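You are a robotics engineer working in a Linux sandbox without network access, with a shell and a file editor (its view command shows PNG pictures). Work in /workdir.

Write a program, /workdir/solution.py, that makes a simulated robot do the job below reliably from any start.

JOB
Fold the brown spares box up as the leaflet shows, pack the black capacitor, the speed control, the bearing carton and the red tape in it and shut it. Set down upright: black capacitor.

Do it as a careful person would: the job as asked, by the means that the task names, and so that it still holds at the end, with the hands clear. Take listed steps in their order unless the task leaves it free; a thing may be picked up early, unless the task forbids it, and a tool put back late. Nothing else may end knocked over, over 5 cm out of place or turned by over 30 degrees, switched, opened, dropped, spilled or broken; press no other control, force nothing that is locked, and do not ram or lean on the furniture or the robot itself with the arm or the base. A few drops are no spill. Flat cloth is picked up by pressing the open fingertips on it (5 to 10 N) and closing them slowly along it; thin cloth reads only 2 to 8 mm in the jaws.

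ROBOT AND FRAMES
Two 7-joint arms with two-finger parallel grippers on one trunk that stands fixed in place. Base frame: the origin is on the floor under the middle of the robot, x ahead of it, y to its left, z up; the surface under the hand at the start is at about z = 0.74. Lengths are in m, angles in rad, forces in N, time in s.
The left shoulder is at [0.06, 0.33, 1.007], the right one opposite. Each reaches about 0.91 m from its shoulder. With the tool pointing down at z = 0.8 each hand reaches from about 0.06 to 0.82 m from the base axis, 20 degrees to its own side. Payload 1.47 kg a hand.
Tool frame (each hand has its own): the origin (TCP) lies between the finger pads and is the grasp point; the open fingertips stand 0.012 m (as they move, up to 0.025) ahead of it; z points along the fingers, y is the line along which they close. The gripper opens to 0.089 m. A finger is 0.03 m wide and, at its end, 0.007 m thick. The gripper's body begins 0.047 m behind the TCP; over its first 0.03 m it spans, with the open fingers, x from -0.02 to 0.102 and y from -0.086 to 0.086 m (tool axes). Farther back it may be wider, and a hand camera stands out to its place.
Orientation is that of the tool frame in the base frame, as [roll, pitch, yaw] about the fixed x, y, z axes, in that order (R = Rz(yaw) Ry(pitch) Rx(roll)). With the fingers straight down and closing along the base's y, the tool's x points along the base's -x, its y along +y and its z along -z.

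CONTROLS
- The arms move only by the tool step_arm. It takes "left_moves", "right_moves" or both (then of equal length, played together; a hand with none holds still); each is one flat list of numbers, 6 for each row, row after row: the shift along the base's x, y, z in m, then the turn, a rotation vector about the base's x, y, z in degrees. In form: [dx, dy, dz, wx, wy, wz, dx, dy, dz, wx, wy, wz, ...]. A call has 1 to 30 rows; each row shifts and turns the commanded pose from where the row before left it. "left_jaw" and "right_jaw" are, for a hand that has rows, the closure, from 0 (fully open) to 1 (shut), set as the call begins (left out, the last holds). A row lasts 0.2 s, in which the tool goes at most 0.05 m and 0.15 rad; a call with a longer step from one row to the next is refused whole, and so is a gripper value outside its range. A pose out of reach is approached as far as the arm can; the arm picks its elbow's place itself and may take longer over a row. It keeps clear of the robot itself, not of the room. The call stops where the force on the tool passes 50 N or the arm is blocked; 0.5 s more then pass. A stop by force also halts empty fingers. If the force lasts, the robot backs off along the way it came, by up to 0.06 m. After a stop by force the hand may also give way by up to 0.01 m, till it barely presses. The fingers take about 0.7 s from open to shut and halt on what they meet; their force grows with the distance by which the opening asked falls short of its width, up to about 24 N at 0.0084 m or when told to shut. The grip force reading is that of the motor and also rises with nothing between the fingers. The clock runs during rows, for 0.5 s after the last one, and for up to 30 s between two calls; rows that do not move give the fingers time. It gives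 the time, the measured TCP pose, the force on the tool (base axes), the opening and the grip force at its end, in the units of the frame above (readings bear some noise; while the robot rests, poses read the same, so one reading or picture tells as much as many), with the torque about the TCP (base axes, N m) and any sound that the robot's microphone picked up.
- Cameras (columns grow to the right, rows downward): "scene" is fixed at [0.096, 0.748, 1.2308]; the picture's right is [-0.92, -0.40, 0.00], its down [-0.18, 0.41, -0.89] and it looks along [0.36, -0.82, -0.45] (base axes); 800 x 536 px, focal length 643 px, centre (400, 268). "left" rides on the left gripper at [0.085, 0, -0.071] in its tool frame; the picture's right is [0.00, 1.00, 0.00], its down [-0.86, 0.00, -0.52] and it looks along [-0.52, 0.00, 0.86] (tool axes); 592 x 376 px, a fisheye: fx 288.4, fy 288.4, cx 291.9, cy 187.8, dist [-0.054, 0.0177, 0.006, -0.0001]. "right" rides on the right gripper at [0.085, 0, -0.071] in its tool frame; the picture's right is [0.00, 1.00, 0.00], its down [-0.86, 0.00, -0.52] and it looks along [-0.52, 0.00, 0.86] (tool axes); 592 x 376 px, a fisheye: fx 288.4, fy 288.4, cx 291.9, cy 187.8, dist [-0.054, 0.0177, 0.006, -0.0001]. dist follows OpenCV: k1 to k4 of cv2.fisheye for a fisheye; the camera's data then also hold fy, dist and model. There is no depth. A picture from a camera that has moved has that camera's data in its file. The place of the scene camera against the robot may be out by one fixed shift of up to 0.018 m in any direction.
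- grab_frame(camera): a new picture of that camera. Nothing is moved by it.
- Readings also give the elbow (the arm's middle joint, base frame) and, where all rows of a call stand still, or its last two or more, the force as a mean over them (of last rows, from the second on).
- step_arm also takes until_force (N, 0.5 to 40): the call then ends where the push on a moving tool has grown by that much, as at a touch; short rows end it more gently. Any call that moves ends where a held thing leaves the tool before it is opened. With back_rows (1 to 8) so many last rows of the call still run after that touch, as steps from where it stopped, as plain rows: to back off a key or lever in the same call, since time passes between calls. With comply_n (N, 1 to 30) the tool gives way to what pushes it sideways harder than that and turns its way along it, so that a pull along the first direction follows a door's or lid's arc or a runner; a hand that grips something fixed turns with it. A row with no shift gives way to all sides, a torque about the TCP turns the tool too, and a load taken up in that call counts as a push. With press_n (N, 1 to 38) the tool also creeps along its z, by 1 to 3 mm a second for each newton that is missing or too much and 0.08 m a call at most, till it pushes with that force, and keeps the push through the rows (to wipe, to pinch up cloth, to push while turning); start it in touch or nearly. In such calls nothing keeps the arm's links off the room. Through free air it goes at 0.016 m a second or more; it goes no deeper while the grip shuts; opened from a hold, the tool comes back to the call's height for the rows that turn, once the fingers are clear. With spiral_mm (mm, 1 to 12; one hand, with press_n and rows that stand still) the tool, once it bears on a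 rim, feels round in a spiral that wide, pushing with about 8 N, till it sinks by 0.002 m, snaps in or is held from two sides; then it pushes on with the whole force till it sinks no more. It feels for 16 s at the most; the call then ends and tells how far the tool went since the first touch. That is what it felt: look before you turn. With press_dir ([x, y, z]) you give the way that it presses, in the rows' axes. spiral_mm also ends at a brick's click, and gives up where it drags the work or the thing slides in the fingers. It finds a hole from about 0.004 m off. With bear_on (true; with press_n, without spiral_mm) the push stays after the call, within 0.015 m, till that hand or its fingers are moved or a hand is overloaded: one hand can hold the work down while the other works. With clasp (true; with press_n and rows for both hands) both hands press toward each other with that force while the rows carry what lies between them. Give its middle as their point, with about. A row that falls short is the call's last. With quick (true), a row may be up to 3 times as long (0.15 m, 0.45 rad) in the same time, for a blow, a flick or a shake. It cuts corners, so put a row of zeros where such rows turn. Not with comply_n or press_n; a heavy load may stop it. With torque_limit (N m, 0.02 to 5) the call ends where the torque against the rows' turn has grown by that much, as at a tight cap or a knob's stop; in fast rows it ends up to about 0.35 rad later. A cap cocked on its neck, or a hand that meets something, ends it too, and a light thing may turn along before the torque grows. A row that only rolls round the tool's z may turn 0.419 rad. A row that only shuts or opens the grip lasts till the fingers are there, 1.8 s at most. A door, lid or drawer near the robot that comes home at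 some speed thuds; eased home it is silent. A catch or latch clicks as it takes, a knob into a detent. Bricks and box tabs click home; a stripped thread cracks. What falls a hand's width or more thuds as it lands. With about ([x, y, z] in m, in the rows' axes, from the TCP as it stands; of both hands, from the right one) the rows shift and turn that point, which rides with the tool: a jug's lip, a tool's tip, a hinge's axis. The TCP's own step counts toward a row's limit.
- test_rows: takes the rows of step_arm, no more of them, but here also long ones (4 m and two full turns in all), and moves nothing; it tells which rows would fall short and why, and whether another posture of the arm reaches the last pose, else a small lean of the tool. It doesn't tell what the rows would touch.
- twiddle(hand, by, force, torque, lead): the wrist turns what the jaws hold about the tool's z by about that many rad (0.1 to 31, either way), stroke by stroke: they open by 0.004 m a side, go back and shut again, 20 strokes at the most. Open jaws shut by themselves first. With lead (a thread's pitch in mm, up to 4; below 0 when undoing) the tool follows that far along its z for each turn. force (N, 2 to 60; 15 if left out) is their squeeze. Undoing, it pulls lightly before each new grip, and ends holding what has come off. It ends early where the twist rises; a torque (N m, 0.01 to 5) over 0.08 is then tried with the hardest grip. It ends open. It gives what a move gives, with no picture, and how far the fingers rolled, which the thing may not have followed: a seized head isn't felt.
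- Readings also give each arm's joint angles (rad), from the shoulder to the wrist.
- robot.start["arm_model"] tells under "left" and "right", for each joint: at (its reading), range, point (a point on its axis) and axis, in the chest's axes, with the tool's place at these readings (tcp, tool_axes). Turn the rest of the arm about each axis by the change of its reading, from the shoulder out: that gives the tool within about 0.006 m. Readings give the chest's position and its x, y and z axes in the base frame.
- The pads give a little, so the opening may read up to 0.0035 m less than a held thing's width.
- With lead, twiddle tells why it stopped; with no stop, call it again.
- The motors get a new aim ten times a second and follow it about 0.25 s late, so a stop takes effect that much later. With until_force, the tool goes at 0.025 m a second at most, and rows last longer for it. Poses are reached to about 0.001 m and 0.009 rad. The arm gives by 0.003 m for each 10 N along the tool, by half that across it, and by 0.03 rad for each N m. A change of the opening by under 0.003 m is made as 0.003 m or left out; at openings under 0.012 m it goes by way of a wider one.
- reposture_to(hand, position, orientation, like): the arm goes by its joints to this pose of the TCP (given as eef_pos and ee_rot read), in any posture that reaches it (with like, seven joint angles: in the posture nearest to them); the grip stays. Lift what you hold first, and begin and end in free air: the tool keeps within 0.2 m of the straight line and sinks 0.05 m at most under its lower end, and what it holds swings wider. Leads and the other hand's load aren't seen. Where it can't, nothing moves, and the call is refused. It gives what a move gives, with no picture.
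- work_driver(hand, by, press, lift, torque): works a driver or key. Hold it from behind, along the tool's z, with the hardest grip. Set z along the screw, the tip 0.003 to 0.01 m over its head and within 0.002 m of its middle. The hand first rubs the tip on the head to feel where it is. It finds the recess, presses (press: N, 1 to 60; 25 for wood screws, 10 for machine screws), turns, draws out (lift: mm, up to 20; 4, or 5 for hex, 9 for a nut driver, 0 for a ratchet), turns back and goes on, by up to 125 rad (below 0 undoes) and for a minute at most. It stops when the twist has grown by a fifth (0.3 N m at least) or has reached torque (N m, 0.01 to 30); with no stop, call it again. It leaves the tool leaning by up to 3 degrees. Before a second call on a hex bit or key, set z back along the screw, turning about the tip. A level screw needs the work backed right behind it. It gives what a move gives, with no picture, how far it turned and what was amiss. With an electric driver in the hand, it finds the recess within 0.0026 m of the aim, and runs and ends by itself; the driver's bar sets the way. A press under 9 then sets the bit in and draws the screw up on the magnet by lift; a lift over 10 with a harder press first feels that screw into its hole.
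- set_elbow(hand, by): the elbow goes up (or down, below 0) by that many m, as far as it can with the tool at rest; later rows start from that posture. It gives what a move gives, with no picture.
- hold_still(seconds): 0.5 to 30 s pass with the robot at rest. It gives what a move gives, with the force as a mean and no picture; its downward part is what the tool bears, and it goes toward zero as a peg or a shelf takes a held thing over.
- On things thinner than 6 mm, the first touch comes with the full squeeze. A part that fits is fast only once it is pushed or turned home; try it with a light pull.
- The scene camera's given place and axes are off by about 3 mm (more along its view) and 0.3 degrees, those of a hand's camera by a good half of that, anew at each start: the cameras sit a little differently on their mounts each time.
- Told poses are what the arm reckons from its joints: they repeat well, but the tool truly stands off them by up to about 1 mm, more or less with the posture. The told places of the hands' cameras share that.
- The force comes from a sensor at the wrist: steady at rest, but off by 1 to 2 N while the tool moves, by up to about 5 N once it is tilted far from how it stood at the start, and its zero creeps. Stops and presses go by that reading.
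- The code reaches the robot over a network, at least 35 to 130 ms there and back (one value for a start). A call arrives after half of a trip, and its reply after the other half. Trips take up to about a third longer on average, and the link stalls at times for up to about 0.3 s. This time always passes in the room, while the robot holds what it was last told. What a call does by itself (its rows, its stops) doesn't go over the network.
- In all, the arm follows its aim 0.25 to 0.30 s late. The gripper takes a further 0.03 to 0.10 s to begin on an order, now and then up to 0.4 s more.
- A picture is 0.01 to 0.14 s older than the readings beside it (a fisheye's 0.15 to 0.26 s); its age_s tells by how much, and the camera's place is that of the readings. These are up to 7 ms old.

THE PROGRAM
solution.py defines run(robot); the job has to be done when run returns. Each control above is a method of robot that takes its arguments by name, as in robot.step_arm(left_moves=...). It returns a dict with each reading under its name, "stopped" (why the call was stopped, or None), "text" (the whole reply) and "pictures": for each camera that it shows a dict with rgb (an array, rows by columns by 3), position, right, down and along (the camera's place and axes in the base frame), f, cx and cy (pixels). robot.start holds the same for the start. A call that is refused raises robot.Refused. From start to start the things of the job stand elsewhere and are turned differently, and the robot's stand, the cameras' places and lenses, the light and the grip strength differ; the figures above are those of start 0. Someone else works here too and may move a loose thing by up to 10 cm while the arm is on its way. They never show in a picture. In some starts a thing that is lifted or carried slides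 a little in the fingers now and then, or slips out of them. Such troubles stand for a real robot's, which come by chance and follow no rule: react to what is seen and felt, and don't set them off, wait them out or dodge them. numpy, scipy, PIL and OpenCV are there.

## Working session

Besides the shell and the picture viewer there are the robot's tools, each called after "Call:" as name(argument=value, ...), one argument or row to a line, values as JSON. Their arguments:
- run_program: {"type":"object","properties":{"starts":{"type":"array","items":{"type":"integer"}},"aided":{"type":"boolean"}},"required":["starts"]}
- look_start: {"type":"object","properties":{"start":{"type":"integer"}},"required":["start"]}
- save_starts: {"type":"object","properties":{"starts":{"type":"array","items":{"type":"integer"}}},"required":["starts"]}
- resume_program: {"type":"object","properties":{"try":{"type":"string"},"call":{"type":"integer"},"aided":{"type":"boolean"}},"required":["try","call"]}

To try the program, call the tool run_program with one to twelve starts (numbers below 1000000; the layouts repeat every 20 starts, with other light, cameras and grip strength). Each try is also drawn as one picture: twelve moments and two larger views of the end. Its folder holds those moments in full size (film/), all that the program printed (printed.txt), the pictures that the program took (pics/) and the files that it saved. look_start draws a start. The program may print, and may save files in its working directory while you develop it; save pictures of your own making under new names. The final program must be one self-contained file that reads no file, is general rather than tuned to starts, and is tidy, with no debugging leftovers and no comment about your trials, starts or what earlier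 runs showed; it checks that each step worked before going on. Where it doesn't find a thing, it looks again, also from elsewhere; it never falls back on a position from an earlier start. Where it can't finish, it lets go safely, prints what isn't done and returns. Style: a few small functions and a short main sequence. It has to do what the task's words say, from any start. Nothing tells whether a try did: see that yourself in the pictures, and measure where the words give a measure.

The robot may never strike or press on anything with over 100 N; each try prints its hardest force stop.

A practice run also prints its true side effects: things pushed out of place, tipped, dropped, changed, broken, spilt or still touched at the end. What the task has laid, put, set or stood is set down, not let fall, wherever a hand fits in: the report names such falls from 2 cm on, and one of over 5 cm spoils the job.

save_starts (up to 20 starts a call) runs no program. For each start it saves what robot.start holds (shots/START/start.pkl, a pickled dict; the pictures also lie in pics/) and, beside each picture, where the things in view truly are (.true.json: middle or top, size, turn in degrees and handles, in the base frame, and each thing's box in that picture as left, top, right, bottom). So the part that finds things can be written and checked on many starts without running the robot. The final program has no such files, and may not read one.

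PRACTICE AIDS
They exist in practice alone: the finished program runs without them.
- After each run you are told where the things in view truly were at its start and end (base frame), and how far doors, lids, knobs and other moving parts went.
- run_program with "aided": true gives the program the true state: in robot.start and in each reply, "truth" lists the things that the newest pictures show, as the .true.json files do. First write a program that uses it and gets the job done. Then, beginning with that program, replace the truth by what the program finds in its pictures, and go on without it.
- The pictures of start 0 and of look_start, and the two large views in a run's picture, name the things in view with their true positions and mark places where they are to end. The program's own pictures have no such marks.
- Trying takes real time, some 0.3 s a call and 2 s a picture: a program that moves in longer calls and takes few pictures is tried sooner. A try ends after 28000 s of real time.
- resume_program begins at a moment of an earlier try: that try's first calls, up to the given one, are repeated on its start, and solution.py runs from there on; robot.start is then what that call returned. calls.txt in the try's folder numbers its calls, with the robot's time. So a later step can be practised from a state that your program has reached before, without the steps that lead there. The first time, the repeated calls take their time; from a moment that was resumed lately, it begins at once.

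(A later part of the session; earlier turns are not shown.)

View /workdir/v/a.png

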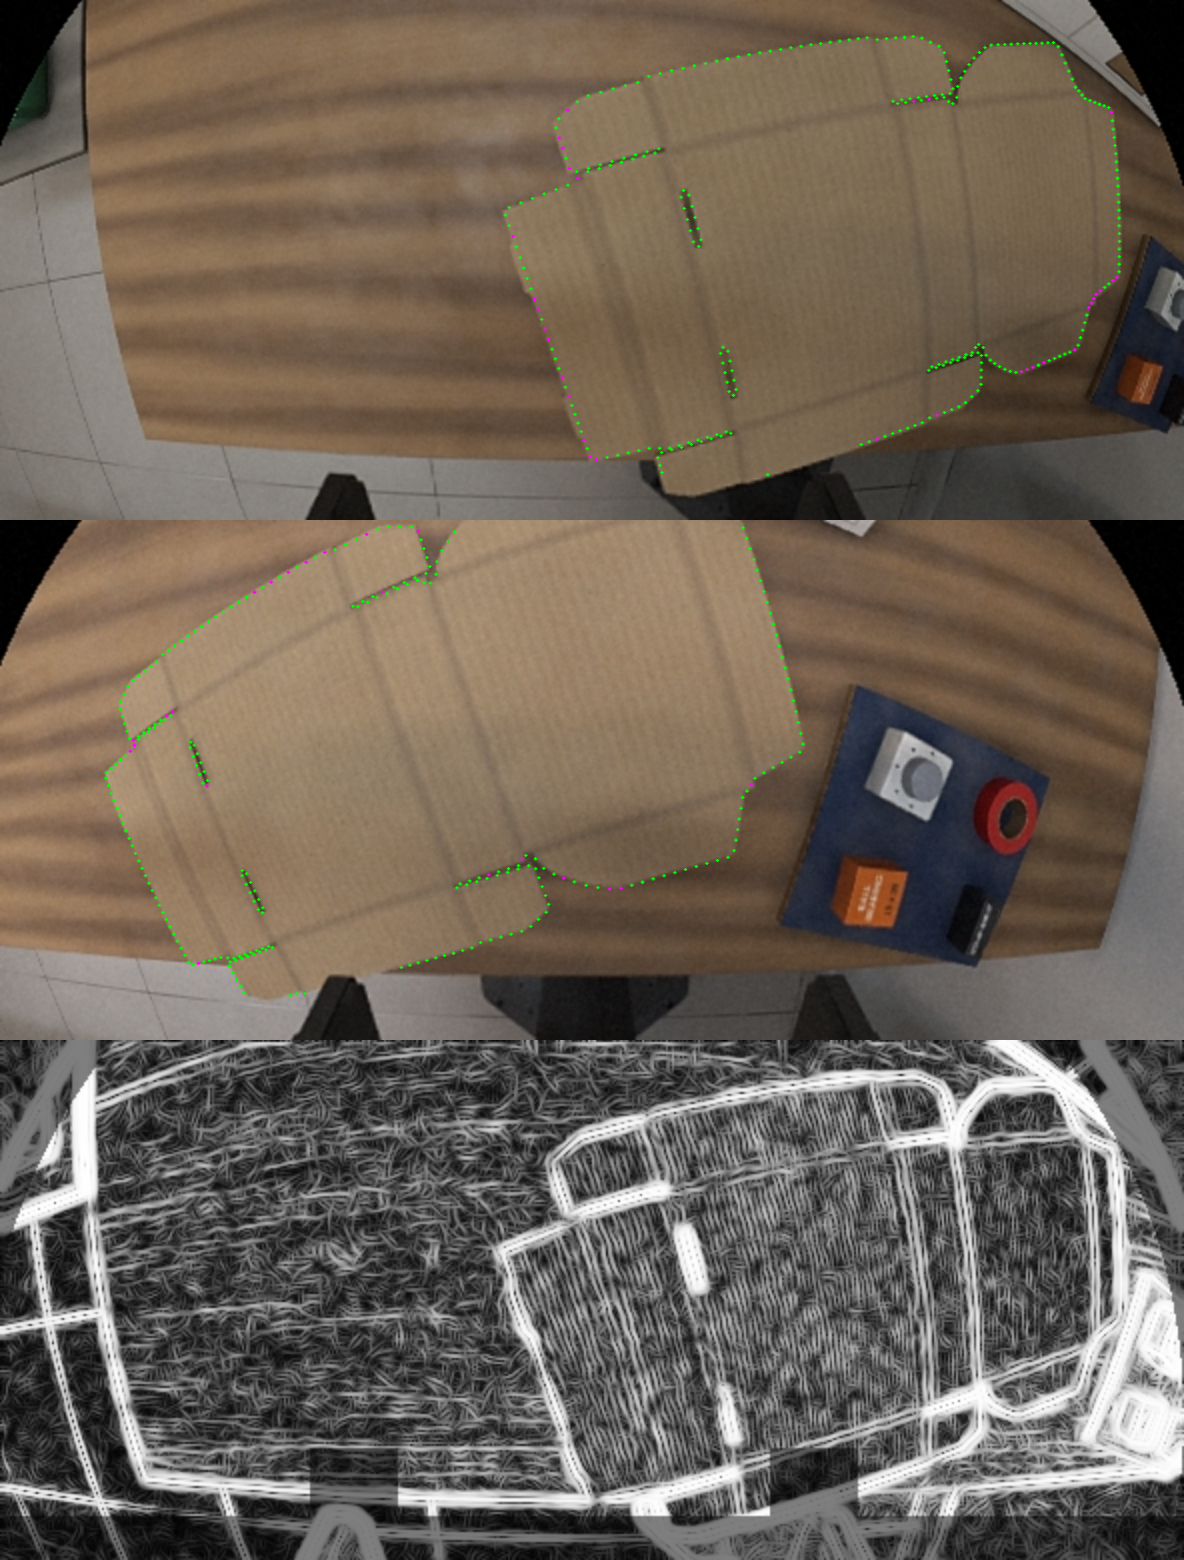

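```bash
cd /workdir && ls && wc -l p/*.py
```

```text
__pycache__
ds.py
ed.py
kin.py
lay.py
mall.sh
mk.sh
mk2.sh
mock.py
mont.py
p
pics
rs.sh
runs
scan1.py
scan2.py
scan3.py
shots
solution.py
src
start0
tile.py
tools.py
tr.sh
v
vt.py
  251 p/a_motion.py
   86 p/b_model.py
  174 p/b_sight.py
  325 p/c_fold.py
   52 p/d_pack.py
   14 p/dev_r.py
   35 p/dev_t1.py
   20 p/dev_t2.py
  101 p/dev_truth.py
   58 p/e_main.py
 1116 total
```

```bash
cd /workdir && cat p/a_motion.py p/b_model.py
```

```text
"""Fold the spares box, pack it and shut it.

Lengths are in mm and angles in degrees. A pose is a pair: the point where the shut fingertips
meet and the tool's axes, both in the base frame.
"""
import re
from contextlib import suppress
from functools import cached_property

import cv2
import numpy as np
from scipy.spatial.transform import Rotation

X, Y, Z = np.eye(3)
V, U = np.eye(2)
TABLE = 740.0
TIP = 24.7
OPEN = 88.8


class Trouble(Exception):
    """A step has not gone as it should."""


# ---------------------------------------------------------------- geometry

def unit(vector):
    return np.asarray(vector, float) / np.linalg.norm(vector, axis=-1, keepdims=True)


def polar(angle):
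    return np.array([np.cos(np.radians(angle)), np.sin(np.radians(angle))])


def heading(vector):
    return np.degrees(np.arctan2(vector[1], vector[0]))


def wrap(angle, period=360):
    return (angle + period / 2) % period - period / 2


def rot(axis, angle):
    return Rotation.from_rotvec(unit(axis) * angle, degrees=True).as_matrix()


def lifted(pose, height):
    return pose[0] + height * Z, pose[1]


class Frame:
    """Level axes on the table: u along the given heading, v across it, z up."""

    def __init__(self, x, y, yaw, mirrored=False):
        self.origin, self.yaw = np.array([x, y, TABLE]), yaw
        u = np.r_[polar(yaw), 0]
        self.axes = np.c_[np.cross(u, Z) * (-1 if mirrored else 1), u, Z]

    def at(self, point):
        return self.origin + np.asarray(point, float) @ self.axes.T

    def of(self, point):
        return (point - self.origin) @ self.axes

    def tool(self, point, camera, lean=(0, 0), gap=0, face=(0, 0)):
        """The fingertips at a point, the hand's camera to one side, the wrist leaning toward v and u.

        With face, the point is meant for the spot that lies so far from the fingertips' middle.
        """
        z = -self.axes @ unit([*np.tan(np.radians(lean)), 1])
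        x = self.axes[:, :2] @ camera
        x = unit(x - Z * (x @ z) / z[2])
        y = np.cross(z, x)
        aside = np.linalg.norm(face) * np.sign(y @ self.axes[:, :2] @ face)
        drawn_back = np.interp(gap, [0, 22, 45, 67, 78, 89], [0, -0.7, 0.9, 5, 8.1, 12])
        return self.at(point) - y * aside + z * drawn_back, np.c_[x, y, z]

    def swung(self, pose, pivot, outward, angle):
        """A pose that rides on a panel, which folds up about a crease through the pivot."""
        turn, pivot = rot(np.cross(self.axes[:, :2] @ outward, Z), angle), self.at(pivot)
        return pivot + turn @ (pose[0] - pivot), turn @ pose[1]


# ---------------------------------------------------------------- moving

class Hand:
    def __init__(self, arms, name, shoulder):
        self.arms, self.name, self.shoulder = arms, name, np.array(shoulder, float)
        self.aim = self.pose

    def reading(self, what):
        return np.array(self.arms.reply[f"{self.name}_{what}"])

    @property
    def pose(self):
        axes = Rotation.from_euler("xyz", self.reading("ee_rot")).as_matrix()
        return self.reading("eef_pos") * 1e3 + axes[:, 2] * TIP, axes

    @property
    def force(self):
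        return self.reading("contact_force")

    @property
    def opening(self):
        return self.reading("opening") * 1e3

    def unfold(self, pose):
        """A pose as six numbers between which the wrist can turn without meeting its end stops."""
        point, axes = pose
        lean = np.cross(-Z, axes[:, 2])
        lean *= np.arccos(np.clip(-axes[2, 2], -1, 1)) / (np.linalg.norm(lean) + 1e-12)
        outward = heading(point[:2] - self.shoulder)
        roll = outward + wrap(heading(Rotation.from_rotvec(-lean).apply(axes[:, 0])) - outward)
        return np.r_[point, lean[:2], np.radians(roll)]

    def go(self, *poses, gap=None, **options):
        """Move on from the last commanded pose, so that a push is kept up."""
        if gap is not None:
            options[self.name + "_jaw"] = float(np.clip(1 - gap / OPEN, 0, 1))
        return self.arms.go({self: poses}, **options)

    def fly(self, *poses, gap=None):
        """Move quickly through free air."""
        self.go(*poses, gap=gap, step=45)
        self.aim = self.pose

    def reach(self, pose, gap=0, over=85):
        """Come down on a pose from a safe height over the table."""
        self.fly(lifted(pose, max(TABLE + over - pose[0][2], 10)), gap=gap)
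        self.go(pose, step=20)
        self.aim = self.pose

    def feel(self, *poses, newtons=4):
        """Move gently and tell whether something was touched on the way."""
        return not self.go(*poses, step=4, until_force=newtons)

    def jaws(self, gap):
        self.go(self.aim, gap=gap)

    def pinch(self, thinnest, thickest, what):
        self.jaws(0)
        if not thinnest <= self.opening <= thickest:
            raise Trouble(f"no hold on the {what}")

    def straighten(self, pose):
        """Take the arm's plain posture, elbow up, if it has drifted from that."""
        point, axes = pose
        swing = -np.sign(self.shoulder[1]) * np.radians(heading(point[:2] - self.shoulder))
        plain = np.array([swing, 0.2, 0, 2, 0, 1, swing])
        if np.abs(self.reading("joint angles") - plain)[[0, 2, 4, 6]].max() > 0.6:
            with suppress(self.arms.robot.Refused):
                self.arms.reply = self.arms.robot.reposture_to(
                    hand=self.name, position=((point - TIP * axes[:, 2]) / 1e3).tolist(),
                    orientation=Rotation.from_matrix(axes).as_euler("xyz").tolist(), like=plain.tolist())
        self.aim = self.pose

    def view(self, x, y):
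        """The pose, to this hand's side of (x, y), from which its camera looks down on that place."""
        y = min(y - 190, 40) if self.name == "right" else y + 150
        return Frame(np.clip(x, 470, 560), y, -90).tool([0, 0, 240], -V, (8, 0))

    def hold_down(self, pose, newtons):
        """Press the fingertips straight down on the card, making up for the arm's give."""
        self.reach(lifted(pose, 8))
        point, axes = pose
        zero = self.force
        give = 0.25 * unit(np.r_[self.shoulder - point[:2], 0]) - 0.55 * Z
        self.go(pose, (point + newtons * give, axes), step=4)
        for _ in range(3):
            push = self.force - zero
            if abs(push[2] - newtons) < 0.2 * newtons and np.hypot(*push[:2]) < 0.15 * newtons:
                break
            self.go((self.aim[0] + (newtons - push[2]) * give + 0.5 * np.r_[push[:2], 0], axes), step=4)


class Arms:
    def __init__(self, robot):
        self.robot, self.reply = robot, robot.hold_still(seconds=0.5)
        self.left, self.right = Hand(self, "left", (60, 330)), Hand(self, "right", (60, -330))
        self.working = self.right

    def wait(self, seconds):
        self.reply = self.robot.hold_still(seconds=seconds)

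    @staticmethod
    def between(start, goal, step, turn=0.14):
        """Poses for each hand, a row apart, that lead from start to goal."""
        ends = {hand: (hand.unfold(start[hand]), hand.unfold(goal[hand])) for hand in goal}
        count = 1
        for a, b in ends.values():
            way, angle = np.linalg.norm((b - a)[:3]), np.linalg.norm((b - a)[3:5]) + abs(b[5] - a[5])
            count = max(count, int(np.ceil(max(way / step, (way + TIP * angle) / 48, angle / turn))))
        for share in np.arange(1, count + 1) / count:
            mixed = {hand: a + share * (b - a) for hand, (a, b) in ends.items()}
            yield {hand: (m[:3], Rotation.from_rotvec([*m[3:5], 0]).as_matrix() @ rot(Z, np.degrees(m[5])) @ rot(X, 180))
                   for hand, m in mixed.items()}

    def play(self, rows, options):
        moves = {}
        for hand in rows[0]:
            poses = [hand.aim] + [row[hand] for row in rows]
            moves[hand.name + "_moves"] = np.ravel([
                np.r_[(p1 - p0 - TIP * (r1 - r0)[:, 2]) / 1e3, Rotation.from_matrix(r1 @ r0.T).as_rotvec(degrees=True)]
                for (p0, r0), (p1, r1) in zip(poses, poses[1:])]).tolist()
        self.reply = self.robot.step_arm(**moves, **options)
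        for hand in rows[0]:
            hand.aim = hand.pose if "out of reach" in self.reply["text"] else rows[-1][hand]
        if self.reply["stopped"]:
            self.left.aim, self.right.aim = self.left.pose, self.right.pose

    def go(self, ways, step=10, turn=0.14, squeezing=False, **options):
        """Lead each hand through its poses. False means that a touch ended the move, as asked."""
        self.working = next(iter(ways))
        holding = {hand: hand.aim for hand in (self.left, self.right) if hand not in ways}
        rows = [{hand: hand.aim for hand in ways}]
        for goal in zip(*ways.values()):
            rows += self.between(rows[-1], dict(zip(ways, goal)), step, turn)
        rows = rows[1:]
        while rows:
            self.play(rows[:30], options)
            stopped = self.reply["stopped"]
            yielded = re.search(r"row (\d+) .*held thing left", self.reply["text"])
            short = re.search(r"out of reach.*?row (\d+)", self.reply["text"])
            if yielded and squeezing:
                rows = [row | holding for row in rows[int(yielded[1]) - 1:]]
            elif stopped and "until_force" in options and not yielded:
                return False
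            elif stopped:
                raise Trouble(stopped)
            elif short and any(np.linalg.norm(hand.pose[0] - pose[0]) > 12 for hand, pose in rows[int(short[1]) - 1].items()):
                raise Trouble("a pose is out of reach")
            else:
                rows = rows[int(short[1]) if short else 30:]
            if rows and (yielded or short):
                rows[:1] = self.between({hand: hand.aim for hand in rows[0]}, rows[0], 45)
        return True

    def let_go(self):
        """Free the fingers and draw them back the way they point, the hand that worked last first."""
        for hand in sorted((self.left, self.right), key=lambda hand: hand is not self.working):
            point, axes = hand.aim = hand.pose
            if point[2] < TABLE + 225:
                with suppress(Trouble):
                    hand.jaws(hand.opening + 25 * (hand.opening > 1))
                    hand.go((point - 60 * axes[:, 2], axes), squeezing=True)

    def withdraw(self, hands, x, y):
        """Lift the hands clear and take them to where their cameras look down on (x, y)."""
        self.go({hand: [lifted(hand.aim, max(TABLE + 130 - hand.aim[0][2], 0)), hand.view(x, y)] for hand in hands}, step=45)
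        for hand in hands:
            hand.straighten(hand.aim)


# ---------------------------------------------------------------- the box and the spares

CARD = 2.6
BALANCE, DRAG = 60, 180  # the flat blank's centre of friction and how far its friction spreads
BACK_CREASE = (0, 81.6, CARD / 2)
SIDES = {"near": 1, "far": -1}
ENDS = {"front": -1, "back": 1}

# Length, width and height of each spare, and its place (v, u) in the box.
SPARES = {
    "speed control": ((45, 45, 36), (-42, 34)),
    "red tape": ((54, 54, 19), (42, 32)),
    "bearing carton": ((40, 40, 25), (-42, -26)),
    "black capacitor": ((47, 20, 32), (42, -29)),
}


def cut_blank():
    """Each panel's parent, a point on its crease, its direction from there and its outline.

    All are given as (v, u) on the flat blank, with v toward the robot and u toward the lid.
    """
    def strip(parent, u0, half0, u1, half1):
        return parent, (0, u0), np.sign(u1) * U, [(-half0, u0), (-half1, u1), (half1, u1), (half0, u0)]

    panels = {
        "floor": strip(None, -81.3, 96.5, 81.6, 96.5),
        "front": strip("floor", -81.3, 97, -129.6, 97),
        "top": strip("front", -129.6, 95, -136.1, 95),
        "inner": strip("top", -136.1, 93, -181, 90.5),
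        "back": strip("floor", 81.6, 97, 129.6, 97),
        "lid": strip("back", 129.6, 91.8, 282.6, 91.8),
        "flap": strip("lid", 282.6, 86, 323, 75),
    }
    ear = [(99, 78.2), (99, 136), (131.5, 136), (141.5, 116), (141.5, 78.2)]
    wing = [(91.8, 137.6), (100, 138.6), (107, 143.6), (116, 153.6), (125, 166.6), (131.5, 180.6), (131.5, 260.6), (91.8, 276.6)]
    for side, s in SIDES.items():
        panels[side] = "floor", (96.5 * s, 0), s * V, np.multiply([(96.5, -78.2), (143.5, -78.2), (143.5, 78.2), (96.5, 78.2)], (s, 1))
        panels[side + " wing"] = "lid", (91.8 * s, 0), s * V, np.multiply(wing, (s, 1))
        for end, e in ENDS.items():
            panels[f"{side} {end} ear"] = side, (0, 78.2 * e), e * U, np.multiply(ear, (s, e))
    return panels


PANELS = cut_blank()


class Box:
    """What is known of the box: where it lies, how far each crease is folded, what is around it."""

    def __init__(self, arms, place, edge, board):
        self.place, self.edge, self.board = np.array(place, float), edge, board
        self.angles = dict.fromkeys(PANELS, 0.0)
        self.latched, self.packed = False, set()
        self.lid_side = 1 if polar(place[2])[1] < 0 else -1
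        self.front_hand, self.lid_hand = (arms.left, arms.right)[::self.lid_side]

    @property
    def frame(self):
        return Frame(*self.place, mirrored=self.lid_side < 0)

    @property
    def rightward(self):
        """The box's frame with u to the robot's right, on whichever side the lid is."""
        return Frame(*self.place + (0, 0, 90 - 90 * self.lid_side))

    @property
    def overhang(self):
        """How far the flat near side stands out over the table's edge."""
        return self.edge - self.rightward.at([143.5, 25, 0])[0]

    @property
    def wanted_overhang(self):
        return np.clip((self.edge - 170) / 3, 20, 35)

    @property
    def work_place(self):
        x = max(self.edge + 102, 450)
        return x, max(self.board[:, 1].max() + 322 + 22 * self.lid_side, 500 - 0.6 * x)

    @property
    def ease(self):
        """The lean toward the robot that the front hand needs to reach the front wall."""
        return np.clip((np.linalg.norm(self.frame.at([0, -40, 0])[:2] - self.front_hand.shoulder) - 690) / 3.2, 0, 24)
```

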